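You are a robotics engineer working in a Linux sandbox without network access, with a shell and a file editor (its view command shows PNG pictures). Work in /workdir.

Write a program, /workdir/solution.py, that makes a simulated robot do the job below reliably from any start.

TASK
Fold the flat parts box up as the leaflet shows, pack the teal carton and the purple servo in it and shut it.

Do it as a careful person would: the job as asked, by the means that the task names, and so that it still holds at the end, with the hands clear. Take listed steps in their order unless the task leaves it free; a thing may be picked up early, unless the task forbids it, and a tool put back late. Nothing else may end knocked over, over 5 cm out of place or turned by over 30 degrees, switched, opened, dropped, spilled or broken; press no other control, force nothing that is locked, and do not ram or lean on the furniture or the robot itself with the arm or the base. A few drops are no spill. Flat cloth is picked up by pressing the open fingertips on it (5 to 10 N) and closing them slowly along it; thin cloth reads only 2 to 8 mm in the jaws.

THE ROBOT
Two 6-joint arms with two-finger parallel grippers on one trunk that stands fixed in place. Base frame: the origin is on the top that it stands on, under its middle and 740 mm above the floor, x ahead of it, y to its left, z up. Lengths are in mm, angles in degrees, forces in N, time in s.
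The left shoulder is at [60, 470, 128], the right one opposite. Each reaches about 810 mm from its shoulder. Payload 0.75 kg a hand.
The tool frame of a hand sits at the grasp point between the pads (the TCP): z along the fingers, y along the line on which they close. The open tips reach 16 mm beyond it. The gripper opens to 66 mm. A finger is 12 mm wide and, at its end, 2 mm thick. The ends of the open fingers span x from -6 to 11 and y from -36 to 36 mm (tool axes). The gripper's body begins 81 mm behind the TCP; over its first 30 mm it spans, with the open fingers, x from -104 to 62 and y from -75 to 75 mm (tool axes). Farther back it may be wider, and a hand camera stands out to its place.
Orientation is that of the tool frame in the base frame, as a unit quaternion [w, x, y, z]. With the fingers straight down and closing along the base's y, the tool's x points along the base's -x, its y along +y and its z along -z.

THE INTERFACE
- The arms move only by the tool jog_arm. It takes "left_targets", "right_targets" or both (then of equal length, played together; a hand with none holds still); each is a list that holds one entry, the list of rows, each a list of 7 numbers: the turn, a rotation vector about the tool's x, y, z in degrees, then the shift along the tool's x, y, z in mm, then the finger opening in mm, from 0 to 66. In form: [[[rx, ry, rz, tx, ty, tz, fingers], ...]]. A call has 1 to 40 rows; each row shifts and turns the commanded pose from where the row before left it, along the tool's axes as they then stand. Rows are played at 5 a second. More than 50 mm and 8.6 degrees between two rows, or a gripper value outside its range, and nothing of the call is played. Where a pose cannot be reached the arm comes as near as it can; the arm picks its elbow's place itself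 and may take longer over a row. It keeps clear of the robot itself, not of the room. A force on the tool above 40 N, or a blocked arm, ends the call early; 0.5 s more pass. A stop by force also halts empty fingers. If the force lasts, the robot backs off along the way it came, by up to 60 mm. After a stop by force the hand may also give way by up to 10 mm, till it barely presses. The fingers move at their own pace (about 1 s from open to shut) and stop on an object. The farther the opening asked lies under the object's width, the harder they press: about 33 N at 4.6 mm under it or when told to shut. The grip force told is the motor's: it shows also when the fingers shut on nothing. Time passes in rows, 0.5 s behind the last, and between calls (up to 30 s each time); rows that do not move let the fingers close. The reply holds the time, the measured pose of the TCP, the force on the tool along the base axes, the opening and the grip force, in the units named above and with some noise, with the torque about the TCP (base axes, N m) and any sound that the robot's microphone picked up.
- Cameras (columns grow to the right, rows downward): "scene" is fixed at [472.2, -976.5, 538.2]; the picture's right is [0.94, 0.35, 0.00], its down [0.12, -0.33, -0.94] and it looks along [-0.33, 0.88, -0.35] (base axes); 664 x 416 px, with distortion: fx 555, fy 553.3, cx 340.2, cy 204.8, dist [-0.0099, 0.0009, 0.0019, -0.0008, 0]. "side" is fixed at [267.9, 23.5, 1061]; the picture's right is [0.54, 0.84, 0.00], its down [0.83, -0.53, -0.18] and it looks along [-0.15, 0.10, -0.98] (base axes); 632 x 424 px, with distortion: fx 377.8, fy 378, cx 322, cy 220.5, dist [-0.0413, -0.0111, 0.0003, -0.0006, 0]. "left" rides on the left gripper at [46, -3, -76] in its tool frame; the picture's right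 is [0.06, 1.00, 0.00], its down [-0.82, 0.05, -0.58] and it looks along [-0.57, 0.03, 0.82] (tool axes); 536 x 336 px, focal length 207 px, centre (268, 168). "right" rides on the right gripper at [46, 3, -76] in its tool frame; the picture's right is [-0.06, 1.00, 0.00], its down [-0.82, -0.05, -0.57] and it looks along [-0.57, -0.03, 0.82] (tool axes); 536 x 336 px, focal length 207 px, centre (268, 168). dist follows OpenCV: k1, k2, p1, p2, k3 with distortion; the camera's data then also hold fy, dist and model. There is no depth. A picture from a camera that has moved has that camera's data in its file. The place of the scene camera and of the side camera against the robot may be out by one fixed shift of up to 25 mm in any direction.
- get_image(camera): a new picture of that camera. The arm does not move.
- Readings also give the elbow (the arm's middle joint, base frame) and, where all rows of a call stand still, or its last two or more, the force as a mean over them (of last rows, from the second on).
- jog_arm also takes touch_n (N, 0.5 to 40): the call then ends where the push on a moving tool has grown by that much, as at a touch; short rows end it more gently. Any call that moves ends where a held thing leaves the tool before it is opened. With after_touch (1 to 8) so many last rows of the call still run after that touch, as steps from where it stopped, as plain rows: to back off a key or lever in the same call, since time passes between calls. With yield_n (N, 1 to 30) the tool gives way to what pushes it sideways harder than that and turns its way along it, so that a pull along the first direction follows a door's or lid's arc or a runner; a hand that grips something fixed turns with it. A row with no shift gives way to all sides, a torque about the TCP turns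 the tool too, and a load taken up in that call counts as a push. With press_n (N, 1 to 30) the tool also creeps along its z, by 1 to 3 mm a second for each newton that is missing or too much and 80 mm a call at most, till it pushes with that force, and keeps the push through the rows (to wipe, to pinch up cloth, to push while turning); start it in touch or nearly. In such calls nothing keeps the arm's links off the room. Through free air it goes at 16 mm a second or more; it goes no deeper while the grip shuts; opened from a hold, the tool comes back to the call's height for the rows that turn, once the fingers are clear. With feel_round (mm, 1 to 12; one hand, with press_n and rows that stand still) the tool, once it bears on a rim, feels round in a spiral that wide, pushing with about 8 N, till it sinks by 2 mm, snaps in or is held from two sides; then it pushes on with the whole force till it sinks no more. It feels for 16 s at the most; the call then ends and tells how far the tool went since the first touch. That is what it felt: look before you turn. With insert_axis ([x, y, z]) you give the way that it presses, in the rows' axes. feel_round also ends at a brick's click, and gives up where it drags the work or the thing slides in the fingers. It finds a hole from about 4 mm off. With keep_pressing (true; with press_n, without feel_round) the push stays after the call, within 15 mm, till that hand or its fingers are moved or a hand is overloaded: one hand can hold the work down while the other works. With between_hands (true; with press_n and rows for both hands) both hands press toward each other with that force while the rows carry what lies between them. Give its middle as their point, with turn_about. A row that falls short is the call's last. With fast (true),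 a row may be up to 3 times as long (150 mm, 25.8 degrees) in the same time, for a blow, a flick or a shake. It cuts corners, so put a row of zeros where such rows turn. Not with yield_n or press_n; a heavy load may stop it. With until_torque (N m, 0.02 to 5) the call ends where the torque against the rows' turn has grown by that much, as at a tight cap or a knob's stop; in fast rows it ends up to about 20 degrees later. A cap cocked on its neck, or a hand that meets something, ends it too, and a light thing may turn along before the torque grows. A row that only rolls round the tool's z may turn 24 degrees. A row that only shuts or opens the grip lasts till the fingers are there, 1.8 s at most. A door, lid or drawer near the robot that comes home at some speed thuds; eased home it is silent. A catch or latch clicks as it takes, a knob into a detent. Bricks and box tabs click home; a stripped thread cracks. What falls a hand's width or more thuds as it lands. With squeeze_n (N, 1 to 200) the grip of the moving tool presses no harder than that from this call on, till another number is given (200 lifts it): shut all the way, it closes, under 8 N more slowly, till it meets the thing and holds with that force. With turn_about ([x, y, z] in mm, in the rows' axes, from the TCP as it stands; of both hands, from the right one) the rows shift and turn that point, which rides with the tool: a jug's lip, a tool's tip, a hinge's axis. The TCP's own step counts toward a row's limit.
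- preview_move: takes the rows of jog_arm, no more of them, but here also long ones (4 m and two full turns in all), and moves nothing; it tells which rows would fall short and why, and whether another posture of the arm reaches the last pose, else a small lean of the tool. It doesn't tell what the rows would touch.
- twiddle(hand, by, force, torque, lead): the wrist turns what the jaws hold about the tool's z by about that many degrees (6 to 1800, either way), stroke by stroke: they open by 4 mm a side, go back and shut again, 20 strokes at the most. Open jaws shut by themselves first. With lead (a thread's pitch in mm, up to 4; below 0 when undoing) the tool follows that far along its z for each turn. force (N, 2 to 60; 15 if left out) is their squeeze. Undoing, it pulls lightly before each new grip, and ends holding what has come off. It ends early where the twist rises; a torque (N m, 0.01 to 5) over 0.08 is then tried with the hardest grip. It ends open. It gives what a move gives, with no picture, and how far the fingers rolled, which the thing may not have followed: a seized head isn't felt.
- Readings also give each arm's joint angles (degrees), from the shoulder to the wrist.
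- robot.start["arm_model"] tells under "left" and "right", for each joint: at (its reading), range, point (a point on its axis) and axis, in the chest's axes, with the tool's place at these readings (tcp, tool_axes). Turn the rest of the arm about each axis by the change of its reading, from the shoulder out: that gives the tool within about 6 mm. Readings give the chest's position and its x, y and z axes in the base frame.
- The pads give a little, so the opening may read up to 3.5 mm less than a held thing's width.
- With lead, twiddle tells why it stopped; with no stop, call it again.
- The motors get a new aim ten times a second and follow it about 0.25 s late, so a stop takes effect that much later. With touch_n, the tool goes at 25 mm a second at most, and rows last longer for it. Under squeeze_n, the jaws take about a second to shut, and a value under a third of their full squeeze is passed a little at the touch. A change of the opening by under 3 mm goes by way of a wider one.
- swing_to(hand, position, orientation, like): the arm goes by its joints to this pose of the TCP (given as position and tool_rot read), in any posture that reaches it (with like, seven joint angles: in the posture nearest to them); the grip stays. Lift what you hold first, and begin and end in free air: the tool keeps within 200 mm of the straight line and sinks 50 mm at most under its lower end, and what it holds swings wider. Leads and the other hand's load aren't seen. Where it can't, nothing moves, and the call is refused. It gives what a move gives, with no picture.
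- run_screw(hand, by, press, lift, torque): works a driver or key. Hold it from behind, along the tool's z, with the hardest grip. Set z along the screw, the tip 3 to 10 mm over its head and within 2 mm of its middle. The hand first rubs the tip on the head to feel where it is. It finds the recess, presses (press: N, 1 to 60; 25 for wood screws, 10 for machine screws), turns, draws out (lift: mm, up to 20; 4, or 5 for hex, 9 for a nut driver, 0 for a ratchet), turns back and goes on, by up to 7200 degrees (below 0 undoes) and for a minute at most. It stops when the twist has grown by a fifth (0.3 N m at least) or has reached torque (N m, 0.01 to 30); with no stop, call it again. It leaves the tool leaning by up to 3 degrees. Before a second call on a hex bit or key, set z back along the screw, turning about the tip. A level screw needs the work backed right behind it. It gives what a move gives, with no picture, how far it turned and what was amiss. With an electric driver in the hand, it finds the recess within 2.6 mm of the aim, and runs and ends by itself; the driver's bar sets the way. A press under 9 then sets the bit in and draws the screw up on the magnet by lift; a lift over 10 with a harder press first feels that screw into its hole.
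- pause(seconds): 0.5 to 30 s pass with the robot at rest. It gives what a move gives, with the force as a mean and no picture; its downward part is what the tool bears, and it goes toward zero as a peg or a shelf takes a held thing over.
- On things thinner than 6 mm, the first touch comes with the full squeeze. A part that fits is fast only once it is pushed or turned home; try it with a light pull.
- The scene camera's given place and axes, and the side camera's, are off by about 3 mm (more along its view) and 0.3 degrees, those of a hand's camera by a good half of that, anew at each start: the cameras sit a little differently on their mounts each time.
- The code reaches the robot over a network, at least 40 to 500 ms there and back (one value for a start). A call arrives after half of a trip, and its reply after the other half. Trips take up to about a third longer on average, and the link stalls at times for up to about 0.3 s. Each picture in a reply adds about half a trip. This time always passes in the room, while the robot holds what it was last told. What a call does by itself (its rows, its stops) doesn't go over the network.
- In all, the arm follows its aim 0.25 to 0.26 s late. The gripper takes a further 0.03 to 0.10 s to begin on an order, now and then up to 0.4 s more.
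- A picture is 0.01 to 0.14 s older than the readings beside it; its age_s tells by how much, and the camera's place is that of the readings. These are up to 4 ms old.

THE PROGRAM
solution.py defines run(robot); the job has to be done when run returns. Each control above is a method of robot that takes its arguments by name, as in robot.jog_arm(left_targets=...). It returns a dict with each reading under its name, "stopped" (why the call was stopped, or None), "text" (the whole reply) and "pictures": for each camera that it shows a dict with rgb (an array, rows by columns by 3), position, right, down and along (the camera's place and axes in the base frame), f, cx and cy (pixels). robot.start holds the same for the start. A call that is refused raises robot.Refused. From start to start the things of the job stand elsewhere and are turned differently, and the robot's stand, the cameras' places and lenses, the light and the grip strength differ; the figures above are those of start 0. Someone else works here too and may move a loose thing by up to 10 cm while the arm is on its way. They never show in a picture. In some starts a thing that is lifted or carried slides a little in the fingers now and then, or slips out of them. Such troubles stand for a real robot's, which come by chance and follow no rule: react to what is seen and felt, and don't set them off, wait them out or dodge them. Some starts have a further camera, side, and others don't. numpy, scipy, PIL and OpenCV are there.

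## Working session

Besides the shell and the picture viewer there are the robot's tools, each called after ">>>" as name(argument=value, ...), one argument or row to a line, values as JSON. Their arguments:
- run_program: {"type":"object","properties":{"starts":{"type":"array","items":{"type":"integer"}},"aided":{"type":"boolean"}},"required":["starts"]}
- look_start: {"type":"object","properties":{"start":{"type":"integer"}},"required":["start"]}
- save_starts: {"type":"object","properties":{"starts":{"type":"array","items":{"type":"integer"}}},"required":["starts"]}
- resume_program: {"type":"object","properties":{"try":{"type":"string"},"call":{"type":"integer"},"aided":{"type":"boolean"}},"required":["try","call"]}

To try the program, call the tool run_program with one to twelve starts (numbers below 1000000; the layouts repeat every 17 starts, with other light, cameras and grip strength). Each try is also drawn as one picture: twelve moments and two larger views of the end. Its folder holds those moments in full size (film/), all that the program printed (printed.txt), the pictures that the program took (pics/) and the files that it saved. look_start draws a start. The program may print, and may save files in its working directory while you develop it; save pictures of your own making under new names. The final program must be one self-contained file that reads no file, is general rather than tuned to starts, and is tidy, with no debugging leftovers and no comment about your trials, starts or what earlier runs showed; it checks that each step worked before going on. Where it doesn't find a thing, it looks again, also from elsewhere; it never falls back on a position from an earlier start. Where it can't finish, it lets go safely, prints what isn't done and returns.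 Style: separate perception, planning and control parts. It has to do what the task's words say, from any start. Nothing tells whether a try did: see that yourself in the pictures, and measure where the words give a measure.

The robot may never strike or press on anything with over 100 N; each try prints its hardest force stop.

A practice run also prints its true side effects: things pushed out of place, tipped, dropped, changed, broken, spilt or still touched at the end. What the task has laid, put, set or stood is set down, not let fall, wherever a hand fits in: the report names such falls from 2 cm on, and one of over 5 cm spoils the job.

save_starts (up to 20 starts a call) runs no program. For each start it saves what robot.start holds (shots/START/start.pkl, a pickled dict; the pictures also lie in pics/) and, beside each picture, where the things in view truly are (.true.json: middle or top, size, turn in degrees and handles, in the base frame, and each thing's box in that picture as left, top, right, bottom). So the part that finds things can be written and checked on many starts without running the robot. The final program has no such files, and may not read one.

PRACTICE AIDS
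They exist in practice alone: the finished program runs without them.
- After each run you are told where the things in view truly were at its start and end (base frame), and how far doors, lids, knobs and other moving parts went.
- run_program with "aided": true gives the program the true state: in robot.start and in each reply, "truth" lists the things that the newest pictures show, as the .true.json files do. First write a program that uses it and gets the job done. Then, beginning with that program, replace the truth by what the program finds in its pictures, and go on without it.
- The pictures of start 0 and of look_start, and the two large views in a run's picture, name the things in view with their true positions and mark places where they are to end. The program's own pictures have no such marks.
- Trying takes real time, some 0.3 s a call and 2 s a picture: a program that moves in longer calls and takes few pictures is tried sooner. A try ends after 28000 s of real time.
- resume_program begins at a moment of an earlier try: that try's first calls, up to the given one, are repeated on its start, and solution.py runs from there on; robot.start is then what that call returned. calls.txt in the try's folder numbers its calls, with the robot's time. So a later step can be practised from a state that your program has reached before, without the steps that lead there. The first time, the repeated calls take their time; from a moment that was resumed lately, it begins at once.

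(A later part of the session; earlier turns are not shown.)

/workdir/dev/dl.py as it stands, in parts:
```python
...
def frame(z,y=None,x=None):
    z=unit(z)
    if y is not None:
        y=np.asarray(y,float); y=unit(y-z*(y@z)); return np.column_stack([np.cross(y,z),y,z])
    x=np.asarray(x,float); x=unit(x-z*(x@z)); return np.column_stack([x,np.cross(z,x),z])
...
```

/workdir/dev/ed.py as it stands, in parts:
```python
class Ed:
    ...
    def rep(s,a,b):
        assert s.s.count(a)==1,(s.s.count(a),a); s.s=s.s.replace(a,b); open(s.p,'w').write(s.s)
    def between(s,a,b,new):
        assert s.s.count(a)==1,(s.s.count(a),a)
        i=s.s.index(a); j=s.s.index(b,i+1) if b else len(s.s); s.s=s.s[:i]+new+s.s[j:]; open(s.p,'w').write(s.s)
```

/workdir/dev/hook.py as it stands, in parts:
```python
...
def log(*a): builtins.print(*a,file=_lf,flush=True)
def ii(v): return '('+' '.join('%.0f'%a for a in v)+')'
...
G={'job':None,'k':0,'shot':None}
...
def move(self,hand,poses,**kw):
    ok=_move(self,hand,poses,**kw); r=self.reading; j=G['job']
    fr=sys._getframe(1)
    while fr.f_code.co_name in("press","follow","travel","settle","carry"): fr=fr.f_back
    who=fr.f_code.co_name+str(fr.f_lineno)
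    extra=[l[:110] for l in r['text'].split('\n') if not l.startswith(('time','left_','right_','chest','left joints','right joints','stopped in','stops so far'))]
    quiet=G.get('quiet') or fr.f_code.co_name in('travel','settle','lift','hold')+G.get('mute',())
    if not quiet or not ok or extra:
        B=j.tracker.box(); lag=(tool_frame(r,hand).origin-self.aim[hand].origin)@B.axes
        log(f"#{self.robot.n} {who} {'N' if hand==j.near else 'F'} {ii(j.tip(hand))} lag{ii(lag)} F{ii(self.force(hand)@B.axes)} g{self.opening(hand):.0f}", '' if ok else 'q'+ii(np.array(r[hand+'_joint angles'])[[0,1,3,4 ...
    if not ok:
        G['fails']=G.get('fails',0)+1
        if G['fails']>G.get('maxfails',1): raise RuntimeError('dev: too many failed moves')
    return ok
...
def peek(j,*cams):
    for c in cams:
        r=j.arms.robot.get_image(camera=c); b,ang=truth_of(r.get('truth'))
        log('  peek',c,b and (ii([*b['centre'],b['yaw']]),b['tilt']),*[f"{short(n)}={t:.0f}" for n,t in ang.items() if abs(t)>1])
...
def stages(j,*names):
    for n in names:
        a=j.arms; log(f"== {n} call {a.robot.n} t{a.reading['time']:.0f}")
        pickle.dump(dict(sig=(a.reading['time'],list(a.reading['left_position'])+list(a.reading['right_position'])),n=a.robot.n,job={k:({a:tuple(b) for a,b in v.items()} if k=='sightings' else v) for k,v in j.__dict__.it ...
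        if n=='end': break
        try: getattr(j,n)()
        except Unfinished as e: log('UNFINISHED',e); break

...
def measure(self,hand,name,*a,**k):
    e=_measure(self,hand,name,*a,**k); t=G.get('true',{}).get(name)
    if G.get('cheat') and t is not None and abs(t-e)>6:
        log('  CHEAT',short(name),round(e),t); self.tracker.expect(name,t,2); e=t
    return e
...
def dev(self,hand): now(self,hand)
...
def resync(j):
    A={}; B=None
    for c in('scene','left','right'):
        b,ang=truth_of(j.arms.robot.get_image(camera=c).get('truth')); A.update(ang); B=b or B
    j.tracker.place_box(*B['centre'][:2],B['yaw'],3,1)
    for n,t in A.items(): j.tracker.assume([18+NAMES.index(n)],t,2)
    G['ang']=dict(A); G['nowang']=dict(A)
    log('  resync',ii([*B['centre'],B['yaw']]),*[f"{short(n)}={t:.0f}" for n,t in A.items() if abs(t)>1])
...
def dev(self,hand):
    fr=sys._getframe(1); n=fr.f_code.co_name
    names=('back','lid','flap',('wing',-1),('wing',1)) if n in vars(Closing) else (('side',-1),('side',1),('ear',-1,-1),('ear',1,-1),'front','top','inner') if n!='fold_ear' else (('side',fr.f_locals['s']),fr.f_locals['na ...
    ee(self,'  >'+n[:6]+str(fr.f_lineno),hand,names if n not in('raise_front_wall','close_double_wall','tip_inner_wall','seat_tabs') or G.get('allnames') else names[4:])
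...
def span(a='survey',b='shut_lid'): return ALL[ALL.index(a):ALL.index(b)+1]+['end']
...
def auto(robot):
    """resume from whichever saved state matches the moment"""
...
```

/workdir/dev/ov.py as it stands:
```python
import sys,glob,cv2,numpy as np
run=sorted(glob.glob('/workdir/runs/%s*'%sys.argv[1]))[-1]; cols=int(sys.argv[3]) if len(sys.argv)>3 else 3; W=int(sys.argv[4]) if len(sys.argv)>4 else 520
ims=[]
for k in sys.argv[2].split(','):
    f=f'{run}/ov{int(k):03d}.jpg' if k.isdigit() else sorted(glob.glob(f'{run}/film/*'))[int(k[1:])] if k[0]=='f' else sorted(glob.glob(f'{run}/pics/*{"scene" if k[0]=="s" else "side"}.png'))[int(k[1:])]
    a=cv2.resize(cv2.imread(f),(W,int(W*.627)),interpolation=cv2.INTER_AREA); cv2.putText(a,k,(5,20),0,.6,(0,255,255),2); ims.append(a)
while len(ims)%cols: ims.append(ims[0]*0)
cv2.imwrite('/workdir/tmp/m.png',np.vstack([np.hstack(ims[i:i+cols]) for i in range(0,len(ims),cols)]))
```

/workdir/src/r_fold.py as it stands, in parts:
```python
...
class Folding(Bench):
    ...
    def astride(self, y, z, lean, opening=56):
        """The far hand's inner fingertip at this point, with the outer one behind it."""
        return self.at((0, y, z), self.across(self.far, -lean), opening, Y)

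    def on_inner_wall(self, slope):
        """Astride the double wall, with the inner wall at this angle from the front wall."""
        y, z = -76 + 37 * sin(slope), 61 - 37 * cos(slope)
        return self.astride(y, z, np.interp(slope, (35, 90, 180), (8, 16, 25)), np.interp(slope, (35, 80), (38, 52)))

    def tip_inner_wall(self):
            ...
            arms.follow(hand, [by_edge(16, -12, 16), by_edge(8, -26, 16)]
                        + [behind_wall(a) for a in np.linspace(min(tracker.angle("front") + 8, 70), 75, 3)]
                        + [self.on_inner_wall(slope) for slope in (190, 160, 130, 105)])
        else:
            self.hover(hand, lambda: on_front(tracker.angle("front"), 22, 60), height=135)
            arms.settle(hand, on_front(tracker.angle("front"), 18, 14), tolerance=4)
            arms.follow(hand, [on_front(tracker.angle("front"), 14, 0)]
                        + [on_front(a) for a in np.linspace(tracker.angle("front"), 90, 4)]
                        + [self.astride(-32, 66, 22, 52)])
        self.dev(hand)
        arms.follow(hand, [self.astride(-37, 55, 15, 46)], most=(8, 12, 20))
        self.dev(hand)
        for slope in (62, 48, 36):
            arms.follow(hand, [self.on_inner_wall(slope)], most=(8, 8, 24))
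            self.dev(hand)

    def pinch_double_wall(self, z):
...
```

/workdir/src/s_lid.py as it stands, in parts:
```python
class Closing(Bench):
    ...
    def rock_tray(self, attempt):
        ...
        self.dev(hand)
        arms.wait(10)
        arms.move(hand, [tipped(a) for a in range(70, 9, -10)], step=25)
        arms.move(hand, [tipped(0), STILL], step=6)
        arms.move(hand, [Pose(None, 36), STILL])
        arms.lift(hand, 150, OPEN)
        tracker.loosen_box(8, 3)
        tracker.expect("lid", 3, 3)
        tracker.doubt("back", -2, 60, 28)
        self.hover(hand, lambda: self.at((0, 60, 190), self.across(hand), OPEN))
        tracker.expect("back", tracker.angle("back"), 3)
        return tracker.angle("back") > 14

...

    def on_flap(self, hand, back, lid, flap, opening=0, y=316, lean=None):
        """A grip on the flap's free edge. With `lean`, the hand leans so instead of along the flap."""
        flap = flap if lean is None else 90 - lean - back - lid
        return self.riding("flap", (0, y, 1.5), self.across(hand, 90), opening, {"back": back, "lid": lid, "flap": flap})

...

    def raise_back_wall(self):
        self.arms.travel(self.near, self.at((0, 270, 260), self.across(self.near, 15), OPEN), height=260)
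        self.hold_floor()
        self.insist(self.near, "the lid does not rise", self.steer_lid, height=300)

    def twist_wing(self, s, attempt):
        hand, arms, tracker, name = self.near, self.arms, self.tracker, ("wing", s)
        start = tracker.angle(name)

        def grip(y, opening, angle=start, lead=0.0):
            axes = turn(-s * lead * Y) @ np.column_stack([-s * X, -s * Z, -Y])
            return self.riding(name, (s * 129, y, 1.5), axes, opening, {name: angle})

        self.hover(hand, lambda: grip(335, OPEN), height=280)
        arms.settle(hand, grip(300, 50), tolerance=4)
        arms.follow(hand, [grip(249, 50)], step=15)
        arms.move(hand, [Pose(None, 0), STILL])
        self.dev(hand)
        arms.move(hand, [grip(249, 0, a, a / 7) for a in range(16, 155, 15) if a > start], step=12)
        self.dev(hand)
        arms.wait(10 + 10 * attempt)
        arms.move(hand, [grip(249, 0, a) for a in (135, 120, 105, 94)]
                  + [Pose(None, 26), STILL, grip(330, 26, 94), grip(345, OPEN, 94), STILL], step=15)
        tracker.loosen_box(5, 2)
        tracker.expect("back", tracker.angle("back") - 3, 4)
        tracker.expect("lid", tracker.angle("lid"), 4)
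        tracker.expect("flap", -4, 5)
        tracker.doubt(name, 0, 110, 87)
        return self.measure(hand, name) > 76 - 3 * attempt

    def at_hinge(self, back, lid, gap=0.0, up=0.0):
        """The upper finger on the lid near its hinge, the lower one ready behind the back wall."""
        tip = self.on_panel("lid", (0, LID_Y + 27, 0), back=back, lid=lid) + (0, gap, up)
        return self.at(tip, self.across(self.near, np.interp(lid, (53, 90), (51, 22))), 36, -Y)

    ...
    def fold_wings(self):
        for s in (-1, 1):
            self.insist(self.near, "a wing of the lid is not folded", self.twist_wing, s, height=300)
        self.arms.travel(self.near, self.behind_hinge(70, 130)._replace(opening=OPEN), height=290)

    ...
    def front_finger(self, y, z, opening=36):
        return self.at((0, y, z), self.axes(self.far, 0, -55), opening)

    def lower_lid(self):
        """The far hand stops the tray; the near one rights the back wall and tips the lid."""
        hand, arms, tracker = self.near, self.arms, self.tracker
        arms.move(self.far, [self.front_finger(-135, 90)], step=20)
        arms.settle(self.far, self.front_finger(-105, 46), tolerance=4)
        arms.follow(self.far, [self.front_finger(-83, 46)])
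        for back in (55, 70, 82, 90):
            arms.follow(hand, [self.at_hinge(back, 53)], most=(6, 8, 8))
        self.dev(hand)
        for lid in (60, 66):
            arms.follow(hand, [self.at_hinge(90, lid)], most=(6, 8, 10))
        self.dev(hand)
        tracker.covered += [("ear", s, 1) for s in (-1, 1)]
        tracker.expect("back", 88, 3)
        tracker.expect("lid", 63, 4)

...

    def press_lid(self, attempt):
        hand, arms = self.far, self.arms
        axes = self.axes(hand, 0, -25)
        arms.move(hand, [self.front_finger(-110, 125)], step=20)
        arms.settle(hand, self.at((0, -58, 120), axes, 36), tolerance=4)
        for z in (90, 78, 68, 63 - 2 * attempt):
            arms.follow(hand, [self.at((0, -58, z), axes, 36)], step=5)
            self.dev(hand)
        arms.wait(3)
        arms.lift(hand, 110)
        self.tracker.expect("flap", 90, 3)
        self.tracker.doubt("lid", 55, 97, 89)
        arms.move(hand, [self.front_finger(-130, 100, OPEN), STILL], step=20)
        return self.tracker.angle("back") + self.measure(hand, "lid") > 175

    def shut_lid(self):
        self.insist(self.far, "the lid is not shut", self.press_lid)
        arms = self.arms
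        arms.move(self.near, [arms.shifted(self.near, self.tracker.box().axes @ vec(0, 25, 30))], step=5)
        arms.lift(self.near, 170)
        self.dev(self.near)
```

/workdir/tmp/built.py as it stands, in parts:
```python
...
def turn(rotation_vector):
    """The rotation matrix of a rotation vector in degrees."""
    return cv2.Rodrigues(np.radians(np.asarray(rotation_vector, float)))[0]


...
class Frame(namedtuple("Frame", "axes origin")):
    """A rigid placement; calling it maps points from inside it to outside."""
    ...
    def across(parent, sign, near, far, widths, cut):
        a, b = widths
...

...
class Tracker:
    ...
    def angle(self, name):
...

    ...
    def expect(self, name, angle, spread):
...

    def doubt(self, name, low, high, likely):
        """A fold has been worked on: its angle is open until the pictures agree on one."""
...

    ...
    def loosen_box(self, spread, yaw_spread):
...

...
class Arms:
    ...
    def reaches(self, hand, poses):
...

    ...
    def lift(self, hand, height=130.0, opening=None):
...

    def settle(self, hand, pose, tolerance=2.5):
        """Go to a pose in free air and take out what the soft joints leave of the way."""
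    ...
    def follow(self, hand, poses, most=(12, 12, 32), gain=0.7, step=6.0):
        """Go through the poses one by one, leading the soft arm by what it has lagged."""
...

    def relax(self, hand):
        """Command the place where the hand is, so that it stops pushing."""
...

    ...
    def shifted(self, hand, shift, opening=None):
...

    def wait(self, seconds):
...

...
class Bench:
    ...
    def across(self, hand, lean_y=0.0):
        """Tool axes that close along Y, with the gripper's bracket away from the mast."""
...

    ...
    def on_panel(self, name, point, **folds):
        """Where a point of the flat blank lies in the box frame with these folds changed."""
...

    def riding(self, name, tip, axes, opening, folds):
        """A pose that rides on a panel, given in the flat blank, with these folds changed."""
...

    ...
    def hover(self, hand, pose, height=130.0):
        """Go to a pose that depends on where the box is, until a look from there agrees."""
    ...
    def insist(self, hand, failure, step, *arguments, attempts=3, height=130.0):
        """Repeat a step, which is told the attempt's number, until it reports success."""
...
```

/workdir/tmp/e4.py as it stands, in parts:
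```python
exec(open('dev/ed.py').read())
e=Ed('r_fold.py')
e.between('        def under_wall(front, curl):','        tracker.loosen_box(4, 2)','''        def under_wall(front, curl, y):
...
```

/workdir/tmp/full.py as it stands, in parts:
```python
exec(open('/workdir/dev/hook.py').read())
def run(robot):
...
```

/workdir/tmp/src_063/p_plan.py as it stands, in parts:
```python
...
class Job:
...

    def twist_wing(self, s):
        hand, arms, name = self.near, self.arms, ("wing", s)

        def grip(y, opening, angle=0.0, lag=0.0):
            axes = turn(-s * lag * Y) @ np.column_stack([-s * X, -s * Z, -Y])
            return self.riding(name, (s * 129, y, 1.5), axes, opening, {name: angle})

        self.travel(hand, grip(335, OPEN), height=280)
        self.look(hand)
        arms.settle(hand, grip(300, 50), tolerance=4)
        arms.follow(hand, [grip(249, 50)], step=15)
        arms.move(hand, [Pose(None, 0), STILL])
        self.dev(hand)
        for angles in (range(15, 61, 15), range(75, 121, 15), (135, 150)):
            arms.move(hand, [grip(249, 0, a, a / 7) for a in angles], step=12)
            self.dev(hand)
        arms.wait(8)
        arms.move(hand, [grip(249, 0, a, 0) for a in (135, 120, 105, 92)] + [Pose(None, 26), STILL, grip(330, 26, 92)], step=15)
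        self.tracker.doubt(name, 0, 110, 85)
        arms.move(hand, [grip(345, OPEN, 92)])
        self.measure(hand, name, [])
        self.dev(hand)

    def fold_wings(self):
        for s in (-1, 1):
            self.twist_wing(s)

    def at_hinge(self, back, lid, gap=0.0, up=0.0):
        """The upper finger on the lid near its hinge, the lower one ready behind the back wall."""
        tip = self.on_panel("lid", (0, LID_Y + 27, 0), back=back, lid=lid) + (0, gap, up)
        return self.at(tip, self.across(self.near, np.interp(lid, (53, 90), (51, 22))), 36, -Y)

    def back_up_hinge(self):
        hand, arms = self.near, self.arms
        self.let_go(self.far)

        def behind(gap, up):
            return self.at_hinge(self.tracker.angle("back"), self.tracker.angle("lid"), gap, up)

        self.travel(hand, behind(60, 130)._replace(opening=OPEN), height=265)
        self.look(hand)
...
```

```bash
cd /workdir; rm -f runs/07[678]*/state_*; python3 - <<'E'
exec(open('dev/ed.py').read()); e=Ed('r_fold.py')
e.rep('''                        + [self.astride(-32, 66, 22, 52)])
        self.dev(hand)
        arms.follow(hand, [self.astride(-37, 55, 15, 46)], most=(8, 12, 20))
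        self.dev(hand)
        for slope in (62, 48, 36):
            arms.follow(hand, [self.on_inner_wall(slope)], most=(8, 8, 24))
            self.dev(hand)
''','''                        + [self.astride(-27, 66, 22, 52), self.astride(-30, 54, 15, 48)])
        self.dev(hand)
        arms.follow(hand, [self.astride(-38, 54, 15, 46)] + [self.on_inner_wall(slope) for slope in (62, 48, 36)],
                    most=(8, 10, 24))
        self.dev(hand)
''')
e=Ed('s_lid.py')
e.rep('''tracker.doubt("back", -2, 60, 28)''','''tracker.doubt("back", -2, 60, 22)''')
e.rep('''return tracker.angle("back") > 14''','''return tracker.angle("back") > 7''')
e.between("    def on_flap(self","    def raise_back_wall",'''    def on_flap(self, hand, back, lid, flap, opening=0, y=316, lean=None, x=0):
        """A grip on the flap's free edge. With `lean`, the hand leans so instead of along the flap."""
        flap = flap if lean is None else 90 - lean - back - lid
        return self.riding("flap", (x, y, 1.5), self.across(hand, 90), opening, {"back": back, "lid": lid, "flap": flap})

    def steer_lid(self, attempt):
        """Take the lid by its flap and steer it: first the lid's crease, then the back wall."""
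        hand, arms, tracker = self.near, self.arms, self.tracker

        def reach_for(short):
            slope = tracker.angle("back") + tracker.angle("lid")
            pose = self.riding("flap", (x, 318, 1.5), self.across(hand, min(90, lean + slope)), OPEN, {"flap": 0})
            return Pose(Frame(pose.frame.axes, pose.frame(-short * Z)), OPEN)

        def folded(back, lid, flap=0, **options):
            return self.on_flap(hand, back, lid, flap, x=x, **options)

        x, lean = 0, 24
        self.hover(hand, lambda: reach_for(75), height=280 if attempt else 250)
        for x, lean in ((0, 24), (25 * self.lane, 22), (45 * self.lane, 18), (54 * self.lane, 14), (56 * self.lane, 8)):
            if arms.reaches(hand, [reach_for(55), reach_for(-10)]):
                break
        log('   flap grip', x, lean)
        arms.settle(hand, reach_for(55), tolerance=5)
        arms.move(hand, [reach_for(0), Pose(None, 0), STILL], step=15)
        self.dev(hand)
        arms.move(hand, [folded(*folds) for folds in ((22, 45), (16, 75), (10, 98))] + [STILL] * 15, step=12)
        self.dev(hand)
        arms.move(hand, [folded(*folds, lean=-8) for folds in ((35, 62), (60, 40), (80, 28), (93, 21))]
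                  + [STILL] * 20, step=12)
        self.dev(hand)
        arms.wait(6)
        arms.move(hand, [folded(70, 32, lean=-8), folded(46, 44, 8), Pose(None, OPEN), STILL,
                         folded(46, 44, opening=OPEN, y=375), STILL], step=15)
        tracker.loosen_box(4, 2)
        tracker.expect("back", 46, 4)
        tracker.doubt("lid", -20, 75, 47)
        tracker.expect("flap", 0, 3)
        return self.measure(hand, "lid") > 30

''')
e.between("    def twist_wing","    def at_hinge",'''    def twist_wing(self, s):
        """Grip the wing and turn it about its crease."""
        hand, arms, tracker, name = self.near, self.arms, self.tracker, ("wing", s)
        start = tracker.angle(name)

        def grip(y, opening, angle=start, lead=0.0):
            axes = turn(-s * lead * Y) @ np.column_stack([-s * X, -s * Z, -Y])
            return self.riding(name, (s * 129, y, 1.5), axes, opening, {name: angle})

        self.hover(hand, lambda: grip(335, OPEN), height=280)
        arms.settle(hand, grip(300, 50), tolerance=4)
        arms.follow(hand, [grip(249, 50)], step=15)
        arms.move(hand, [Pose(None, 0), STILL])
        arms.move(hand, [grip(249, 0, a, a / 7) for a in range(16, 122, 15) if a > start] + [STILL] * 4, step=12)
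        self.dev(hand)
        arms.move(hand, [grip(249, 0, a) for a in (110, 95, 80, 70)]
                  + [Pose(None, 26), STILL, grip(330, 26, 70), grip(345, OPEN, 70), STILL], step=15)
        self.doubt_wing(s, 66)

    def hem_wing(self, s):
        """With one finger behind the lid, the other pushes the wing over and pinches it flat."""
        hand, arms = self.near, self.arms

        def jaws(x, y=252, opening=OPEN):
            return self.riding("lid", (s * x, y, 1.5), np.column_stack([-s * X, -s * Z, -Y]), opening, {})

        self.hover(hand, lambda: jaws(124, 335), height=280)
        arms.settle(hand, jaws(124, 300), tolerance=4)
        arms.move(hand, [jaws(124)], step=15)
        arms.follow(hand, [jaws(86), jaws(72, opening=54), jaws(63, opening=40)], most=(10, 6, 10))
        self.dev(hand)
        arms.move(hand, [Pose(None, 24), STILL, Pose(None, 12)] + [STILL] * 12)
        self.dev(hand)
        arms.move(hand, [jaws(66, opening=40), STILL, jaws(76), jaws(112), jaws(112, 335), STILL], step=15)
        self.doubt_wing(s, 93)

    def doubt_wing(self, s, likely):
        self.tracker.loosen_box(4, 2)
        for name in ("back", "lid", "flap"):
            self.tracker.expect(name, self.tracker.angle(name), 4)
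        self.tracker.doubt(("wing", s), 0, 110, likely)

    def fold_wing(self, s, attempt):
        name = ("wing", s)
        if self.tracker.angle(name) < 50:
            self.twist_wing(s)
            if self.measure(self.near, name) < 45:
                return False
        self.hem_wing(s)
        return self.measure(self.near, name) > 84 - 3 * attempt

''')
e.rep('self.twist_wing, s, height=300)','self.fold_wing, s, attempts=4, height=300)')
e.rep("np.interp(lid, (53, 90), (51, 22))","51")
e.between("    def lower_lid(self):","    def press_lid",'''    def tip_lid(self, angle):
        """Roll the near hand about its lower fingertip, so that the upper one moves the lid."""
        tracker, goal = self.tracker, self.arms.goal(self.near)
        box = tracker.box()
        pivot = goal(vec(0, np.sign(goal.axes[:, 1] @ box.axes @ Y) * self.arms.asked[self.near] / 2, TIP))
        rolled = turn(box.axes @ X * np.clip((angle - tracker.angle("lid")) / 1.2, -15, 15))
        self.arms.move(self.near, [Pose(Frame(rolled @ goal.axes, pivot + rolled @ (goal.origin - pivot))), STILL],
                       turn_step=3)
        tracker.expect("lid", angle, 4)

    def lower_lid(self):
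        """The far hand stops the tray; the near one rights the back wall and tips the lid."""
        hand, arms, tracker = self.near, self.arms, self.tracker
        arms.move(self.far, [self.front_finger(-135, 90)], step=20)
        arms.settle(self.far, self.front_finger(-105, 46), tolerance=4)
        arms.follow(self.far, [self.front_finger(-83, 46)])
        arms.follow(hand, [self.at_hinge(back, 52) for back in (55, 66, 76)], most=(6, 8, 8))
        self.dev(hand)
        arms.move(hand, [arms.shifted(hand, tracker.box().axes @ Y * -34)], step=2, touch_n=16)
        self.dev(hand)
        tracker.covered += [("ear", s, 1) for s in (-1, 1)]
        tracker.expect("back", 88, 2)
        tracker.expect("lid", 53, 4)
        self.tip_lid(65)
        self.dev(hand)

    def flap_edge(self):
        return self.on_panel("flap", (0, 341, 0))

    def watch_lid(self):
        """Take the far hand back and look how the lid and its flap stand."""
        hand, tracker = self.far, self.tracker
        self.arms.move(hand, [self.front_finger(-125, max(50, self.tip(hand)[2])),
                              self.front_finger(-150, 115, OPEN), STILL], step=15, free=True)
        tracker.loosen_box(5, 1.5)
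        tracker.expect("back", tracker.angle("back"), 3)
        tracker.doubt("flap", 30, 115, tracker.angle("flap"))
        tracker.doubt("lid", 30, 97, tracker.angle("lid"))
        self.measure(hand, "lid")
        tracker.expect("flap", tracker.angle("flap"), 3)
        log('  edge', ii(self.flap_edge()))

    def push_flap_in(self, attempt):
        """Bend the flap on until its edge slips behind the front wall."""
        hand, arms, tracker = self.far, self.arms, self.tracker
        for _ in range(3):
            self.watch_lid()
            if abs(tracker.angle("back") + tracker.angle("lid") - 155) < 4:
                break
            self.tip_lid(155 - tracker.angle("back"))
        _, y, z = self.on_panel("flap", (0, FLAP_Y + 30, 0))
        arms.settle(hand, self.front_finger(y - 12, z + 6), tolerance=4)
        deeper = 2 * attempt
        arms.follow(hand, [self.front_finger(*point) for point in ((y + 4, z - 2), (-72, max(z - 6, 88)), (deeper - 63, 88))],
                    step=4)
        self.dev(hand)
        for point in ((deeper - 64, 76), (deeper - 67, 68)):
            self.tip_lid(tracker.angle("lid") + 5)
            arms.follow(hand, [self.front_finger(*point)], step=4)
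            self.dev(hand)
        arms.relax(hand)
        tracker.expect("flap", 90, 3)
        self.watch_lid()
        return self.flap_edge()[1] > -82

    def tuck_flap(self):
        self.insist(self.far, "the flap is not tucked in", self.push_flap_in)

''')
e.between("    def press_lid",None,'''    def press_lid(self, attempt):
        hand, arms, tracker = self.far, self.arms, self.tracker
        axes = self.axes(hand, 0, -25)
        arms.move(hand, [self.front_finger(-110, 125)], step=20)
        arms.settle(hand, self.at((0, -58, 120), axes, 36), tolerance=4)
        arms.follow(hand, [self.at((0, -58, z), axes, 36) for z in (90, 78, 68, 62 - 2 * attempt)], step=5)
        self.dev(hand)
        if self.tip(self.near)[2] < 100:
            arms.move(self.near, [arms.shifted(self.near, tracker.box().axes @ vec(0, 25, 30))], step=5)
            arms.lift(self.near, 170)
        arms.wait(3)
        arms.lift(hand, 115)
        tracker.expect("flap", 90, 3)
        tracker.expect("back", 89, 2)
        tracker.doubt("lid", 40, 97, 89)
        arms.move(hand, [self.front_finger(-150, 125, OPEN), STILL], step=20)
        return tracker.angle("back") + self.measure(hand, "lid") > 175

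    def shut_lid(self):
        self.insist(self.far, "the lid is not shut", self.press_lid)
        self.dev(self.far)
''')
E
python3 -c "exec(open('dev/hook.py').read())"; rm -f log.txt; cat > solution.py <<'E'
exec(open('/workdir/dev/hook.py').read())
def run(robot):
    G['maxfails']=6; G['quiet']=1
    j,st=auto(robot); resync(j)
    stages(j,*span(st)); peek(j,'scene')
E
```

```text
(no output)
```

>>> resume_program(
  try="073_start82",
  call=287,
  aided=true,
)

```text
start 82: the program ran to its end; ended at 902 s after 216 calls; force stops 1, the hardest at 40 N; side effects: none; picture: runs/079_start82/film.png
truly, at the start (base frame, mm): flat parts box middle [39.0, 161.0, 2.0], turned -5.0 degrees; teal carton middle [147.0, -150.0, 8.0], turned -164.0 degrees; flat parts box inside top [39.0, 163.0, 3.0], turned -5.0 degrees; purple servo middle [22.0, -170.0, 10.0], turned 24.0 degrees; flat parts box right lid wing middle [166.0, 371.0, 2.0], turned to 0.0 degrees (shut 90.0, open 0.0); flat parts box right back ear middle [168.0, 258.0, 2.0], turned to 0.0 degrees (shut 90.0, open 0.0); flat parts box lid middle [57.0, 376.0, 2.0], turned to 0.0 degrees (shut 90.0, open 0.0); flat parts box back wall middle [48.0, 271.0, 2.0], turned to -0.0 degrees (shut 90.0, open 0.0); flat parts box right side middle [159.0, 151.0, 2.0], turned to -0.0 degrees (shut 90.0, open 0.0); flat parts box left lid wing middle [-52.0, 389.0, 2.0], turned to 0.0 degrees (shut 90.0, open 0.0)
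truly, at the end (base frame, mm): flat parts box middle [157.0, -105.0, 2.0], turned 5.0 degrees; teal carton middle [126.0, -109.0, 11.0], turned -176.0 degrees; flat parts box inside top [157.0, -103.0, 3.0], turned 5.0 degrees; purple servo middle [208.0, -96.0, 13.0], turned -86.0 degrees; flat parts box lid middle [144.0, 35.0, 112.0], turned to 43.6 degrees (shut 90.0, open 0.0); flat parts box lid flap middle [145.0, 26.0, 198.0], turned to 73.8 degrees (shut 90.0, open 0.0); flat parts box left lid wing middle [61.0, 6.0, 119.0], turned to 95.8 degrees (shut 90.0, open 0.0); flat parts box right lid wing middle [245.0, 28.0, 118.0], turned to 53.1 degrees (shut 90.0, open 0.0); flat parts box right back ear middle [211.0, -20.0, 30.0], turned to 87.8 degrees (shut 90.0, open 0.0); flat parts box wall top middle [164.0, -183.0, 60.0], turned to 77.7 degrees (shut 90.0, open 0.0); flat parts box left back ear middle [87.0, -33.0, 31.0], turned to 91.0 degrees (shut 90.0, open 0.0); flat parts box right side middle [247.0, -96.0, 31.0], turned to 91.3 degrees (shut 90.0, open 0.0); flat parts box back wall middle [147.0, 0.0, 19.0], turned to 36.8 degrees (shut 90.0, open 0.0); flat parts box inner wall middle [164.0, -179.0, 32.0], turned to 101.4 degrees (shut 90.0, open 0.0); flat parts box left side middle [65.0, -113.0, 31.0], turned to 89.2 degrees (shut 90.0, open 0.0); flat parts box front wall middle [164.0, -186.0, 31.0], turned to 89.7 degrees (shut 90.0, open 0.0)
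truly, parts that move: flat parts box right lid wing turns from 90 (shut) to 0 (open) degrees: 0 at the start, -1.8 to 133.4 on the way, 53.1 at the end; flat parts box right back ear turns from 90 (shut) to 0 (open) degrees: 0 at the start, -78.7 to 157 on the way, 87.8 at the end; flat parts box lid turns from 90 (shut) to 0 (open) degrees: 0 at the start, -1 to 86 on the way, 43.6 at the end; flat parts box back wall turns from 90 (shut) to 0 (open) degrees: -0 at the start, -3.5 to 91.1 on the way, 36.8 at the end; flat parts box right side turns from 90 (shut) to 0 (open) degrees: -0 at the start, -0 to 161.2 on the way, 91.3 at the end; flat parts box left lid wing turns from 90 (shut) to 0 (open) degrees: 0 at the start, -1.5 to 165.8 on the way, 95.8 at the end; flat parts box right front ear turns from 90 (shut) to 0 (open) degrees: -0 at the start, -78.7 to 170.4 on the way, 89.6 at the end; flat parts box left back ear turns from 90 (shut) to 0 (open) degrees: 0 at the start, -43.1 to 167 on the way, 91 at the end
```

```bash
cd /workdir; head -4 runs/079*/log.txt; W=150 dev/C 079 
```

```text
auto (16.39738192139159, '/workdir/runs/073_start82/state_raise_back_wall.pkl')
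reaim right (5 2 -18) (1 1 0)
  resync (158 17 2 1) e++=87 e-+=92 back=30 top=77 s+=91 s-=90 inner=102 front=90 e+-=90
== raise_back_wall call 291 t511
# 079_start82
== raise_back_wall call 291 t511
 L1r 32/67 (158 19 1) T(158 17 1)
 holds right 22 (-1 -0 27)
 flap grip 0 24
 >steer_1826 t534 back=28 lid=1 flap=32 (-0 284 120) F(3 -4 1) g2 lean(0 26) T(159 21 1 1 0)
 >steer_1828 t543 back=24 lid=86 flap=-5 (4 86 188) F(-1 10 -2) g2 lean(0 -17) T(159 21 1 2 0)
 >steer_1831 t551 back=90 lid=23 flap=-18 (7 16 224) F(-2 20 -15) g2 lean(0 -8) T(159 22 6 2 3)
 L3l 33/72 (154 24 1) T(159 22 2) back=48/48 lid=39/38[9]
== fold_wings call 312 t563
 >twist_1860 t583 lid=44 flap=-34 w-=129 (-65 93 157) F(2 -2 4) g3 lean(-0 5) T(159 23 1 2 0)
 L5l 68/156 (156 24 1) T(160 24 1) back=42/46 flap=-3/-0 w-=70/70[3]
 L6l 38/83 (155 24 1) T(160 24 1) back=42/46 w-=70/64
 >hem_wi1876 t601 lid=46 flap=-3 w-=132 (-63 127 154) F(-3 4 -0) g40 lean(0 4) T(161 24 1 1 0)
 !331 stopped in row 4 (left hand): the held thing left the tool; 
 holds right 22 (0 5 28)
#334 hem_wing1877 N (-61 128 154) lag(-1 0 0) F(-0 -1 0) g12 q(82 -9 112 4 74 -99) 
 >hem_wi1878 t610 lid=50 flap=-4 w-=164 (-61 128 154) F(-0 -1 0) g12 lean(1 4) T(161 22 1 1 0)
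 L7l 27/58 (156 24 0) T(161 22 1) back=38/47 lid~44 w-=96/88[2]
 L8l 21/80 (161 37 2) T(161 22 1) back=38/48 w-~88
 >twist_1860 t634 lid=59 flap=-4 w+=133 (61 80 159) F(3 -11 2) g2 lean(1 -1) T(165 25 1 -3 0)
 L9l 62/127 (164 24 -0) T(164 25 -2) back=35/37 w+=72/69[2]
 >hem_wi1876 t654 lid=39 flap=-0 w+=115 (66 147 147) F(13 -9 -1) g40 lean(-0 10) T(157 28 2 3 0)
 !358 stopped in row 4 (left hand): the held thing left the tool; 
 !359 stopped in row 3 (left hand): the held thing left the tool; 
#359 press_anew896 F (-5 -6 4) lag(0 0 0) F(2 2 4) g40 q(79 29 88 -1 52 76) stopped in row 3 (left hand): the held thing left the tool; the comman
 holds right 22 (-1 -4 26)
#361 hem_wing1877 N (68 152 148) lag(1 1 0) F(1 0 2) g13 q(55 -6 110 8 70 54) 
 >hem_wi1878 t661 lid=40 flap=-5 w+=126 (68 152 148) F(1 0 2) g13 lean(-0 10) T(156 26 1 4 0)
 L11l 31/70 (157 22 3) T(155 28 4) back=39/41 lid~47 flap=-7/-2 w+=76/90[5]
== pack call 365 t669
 L12r 29/54 (153 25 3) T(154 24 4) lid=42/47 flap=-7/-2 w+~90
 spot teal carton ('(149 -149 15)', 0.79) ['(147 -150 8 -164 0)']
 spot teal carton ('(148 -147 16)', 0.78) ['(147 -150 8 -164 0)']
 touch 2
 L15r 37/84 (153 26 3) T(154 24 4) lid=42/47 flap=-7/-2 w-=96/89
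 set down (122 18 4) (0 6 9)
 L16r 44/95 (154 25 3) T(154 24 4) lid=42/47 flap=-7/-2 w-=96/89
 spot teal carton ('(122 17 2)', 0.78) ['(125 15 11 -177 0)']
 spot purple servo ('(23 -164 22)', 0.55) ['(22 -170 10 24 0)']
 spot purple servo ('(19 -167 24)', 0.7) ['(22 -170 10 24 0)']
 spot purple servo ('(19 -166 24)', 0.7) ['(22 -170 10 24 0)']
 touch 4
 L20r 19/49 (154 26 3) T(154 24 4) lid=42/47 flap=-7/-2 w-=96/89 w+=76/90
 set down (202 24 4) (-0 2 6)
 L21r 29/54 (154 26 3) T(154 24 4) lid=42/47 flap=-7/-2 w-=96/89 w+=76/90
 spot purple servo ('(201 25 270)', 0.54) ['(206 24 13 -87 0)']
== bend_flap call 407 t738
 L22r 99/201 (153 26 2) T(154 24 4) lid=42/46 w-=96/90 w+=76/82
 >back_u1920 t752 back=42 lid=42 flap=-7 w-=96 w+=76 (0 142 51) F(-3 7 1) g36 lean(-0 51) T(154 24 2 4 0)
 L23r 65/132 (154 26 2) T(154 24 4) back=42/39 lid=42/46 w-=96/90 w+=76/82
 >twist_1934 t764 back=43 lid=42 flap=-7 w-=96 w+=76 (-0 144 216) F(-3 -16 -4) g66 lean(-0 -38) T(154 24 2 4 0)
 >twist_1936 t766 back=36 lid=51 flap=40 w-=96 w+=76 (0 128 201) F(6 24 6) g2 lean(-0 -37) T(155 19 2 4 0)
 >twist_1938 t769 back=50 lid=38 flap=107 w-=96 w+=75 (-4 118 188) F(-3 -13 4) g2 lean(0 -75) T(163 30 2 -1 0)
 L24r 90/173 (144 16 1) T(149 20 2) flap=62/67[2] w-=96/90 w+=75/80
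== lower_lid call 427 t785
 >lower_1972 t796 back=81 lid=46 w-=96 w+=72 (0 93 66) F(-1 10 2) g36 lean(-1 51) T(149 16 2 3 0)
 !435 stopped in row 10 (left hand): the force on the tool changed
#435 lower_lid1973 N (1 80 66) lag(0 0 0) F(4 -2 -1) g36 q(67 -5 145 114 19 -37) stopped in row 10 (left hand): the force on the tool changed by as mu
 >lower_1974 t799 back=91 lid=43 flap=62 w-=96 (1 80 66) F(4 -2 -1) g36 lean(-1 51) T(149 14 2 3 0)
 >lower_1979 t801 back=91 lid=46 flap=62 w-=96 (-2 82 65) F(-5 18 6) g35 lean(-0 41) T(149 14 2 3 0)
== tuck_flap call 438 t801
 L25r 49/95 (141 14 3) T(150 12 3) s+~94 back=90/89 lid=48/50[5] flap=62/62[6] w-=96/91 w+~80
 edge (0 -79 144)
 L26r 44/87 (145 8 3) T(153 5 3) lid=55/57[1] flap=62/60[1] w-=96/91 w+=41/80
 edge (0 -90 123)
 L27r 46/89 (145 6 3) T(153 4 3) lid=62/81[7] flap=62/92[-0] w-=96/91 w+=30/80
 edge (0 -77 36)
 >push_f2010 t825 back=89 lid=57 flap=94 w-=96 w+=41 (2 -64 91) F(-1 -3 4) g36 lean(-1 -56) T(154 2 2 4 0)
 >push_f2014 t828 back=88 lid=56 flap=63 w-=96 (2 -62 77) F(0 2 3) g36 lean(-1 -57) T(155 2 2 4 0)
 >push_f2014 t832 back=89 lid=56 flap=63 w-=96 (1 -65 69) F(-0 2 4) g36 lean(-1 -56) T(155 -2 2 4 0)
 L28r 28/56 (148 1 3) T(155 -2 4) s+~94 lid=56/56[4] flap=63/66[2] w-=96/91 w+~80
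 edge (0 -86 123)
 L29r 60/113 (148 1 3) T(155 -2 4) e--~87 lid=56/56[4] flap=63/64[1] w-=96/91 w+=41/80
 edge (0 -87 123)
 L30r 48/93 (148 -0 3) T(155 -3 4) lid=59/81[1] flap=63/99[-1] w-=96/91 w+=36/80
 edge (0 -71 35)
 L31r 46/88 (149 0 3) T(156 -3 4) lid=56/54[2] flap=63/68[1] w-=96/91 w+=42/80
 edge (0 -84 125)
 >push_f2010 t861 back=88 lid=54 flap=63 w-=96 w+=45 (2 -61 88) F(-3 -8 3) g36 lean(-0 -56) T(156 -6 2 4 0)
 >push_f2014 t865 back=90 lid=53 flap=63 w-=96 w+=44 (1 -58 82) F(0 1 4) g36 lean(-1 -57) T(157 -7 2 4 0)
 >push_f2014 t868 back=90 lid=54 flap=63 w-=96 (-1 -63 67) F(0 2 5) g36 lean(-0 -56) T(157 -7 2 4 0)
 L32r 29/61 (141 84 5) T(159 -56 3) back=54/90 lid=51/30[5] flap=63/54[4] w-=96/91 w+=53/80
 edge (0 -43 198)
== shut_lid call 486 t872
 >press_2029 t886 back=34 lid=49 flap=137 w-=96 w+=53 (-4 -55 64) F(3 -1 7) g36 lean(-1 -26) T(159 -109 2 5 0)
 !497 stopped in row 3 (left hand): the force on the tool passed i
#497 lift839 N (-1 48 111) lag(0 0 0) F(1 -3 1) g36 q(74 -1 112 6 66 71) stopped in row 3 (left hand): the force on the tool passed its limit a
 L33r LOST 6/66 (141 84 5) T(157 -105 5) e--~87 back=37/89 lid=44/89[5] flap=74/90 w-=96/91 w+=53/80
 >shut_l2043 t898 back=37 lid=44 flap=74 w-=96 w+=53 (-3 -140 137) F(5 10 -1) g66 lean(-1 -60) T(157 -105 2 5 0)
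== end call 502 t898
 peek scene ('(157 -105 2 5)', 0) lid=44 flap=74 w-=96 w+=53 top=78 back=37 inner=101 front=90
```

```bash
cd /workdir; ls dev; python3 dev/ov.py 079_start82 7,11,22,23,25,27 3 600
```

```text
C
L
__pycache__
cam.py
dl.py
ed.py
fit0.py
hook.py
kin.py
lib.py
mont.py
ops.py
ov.py
reg0.py
reg1.py
scan.py
t1.py
```

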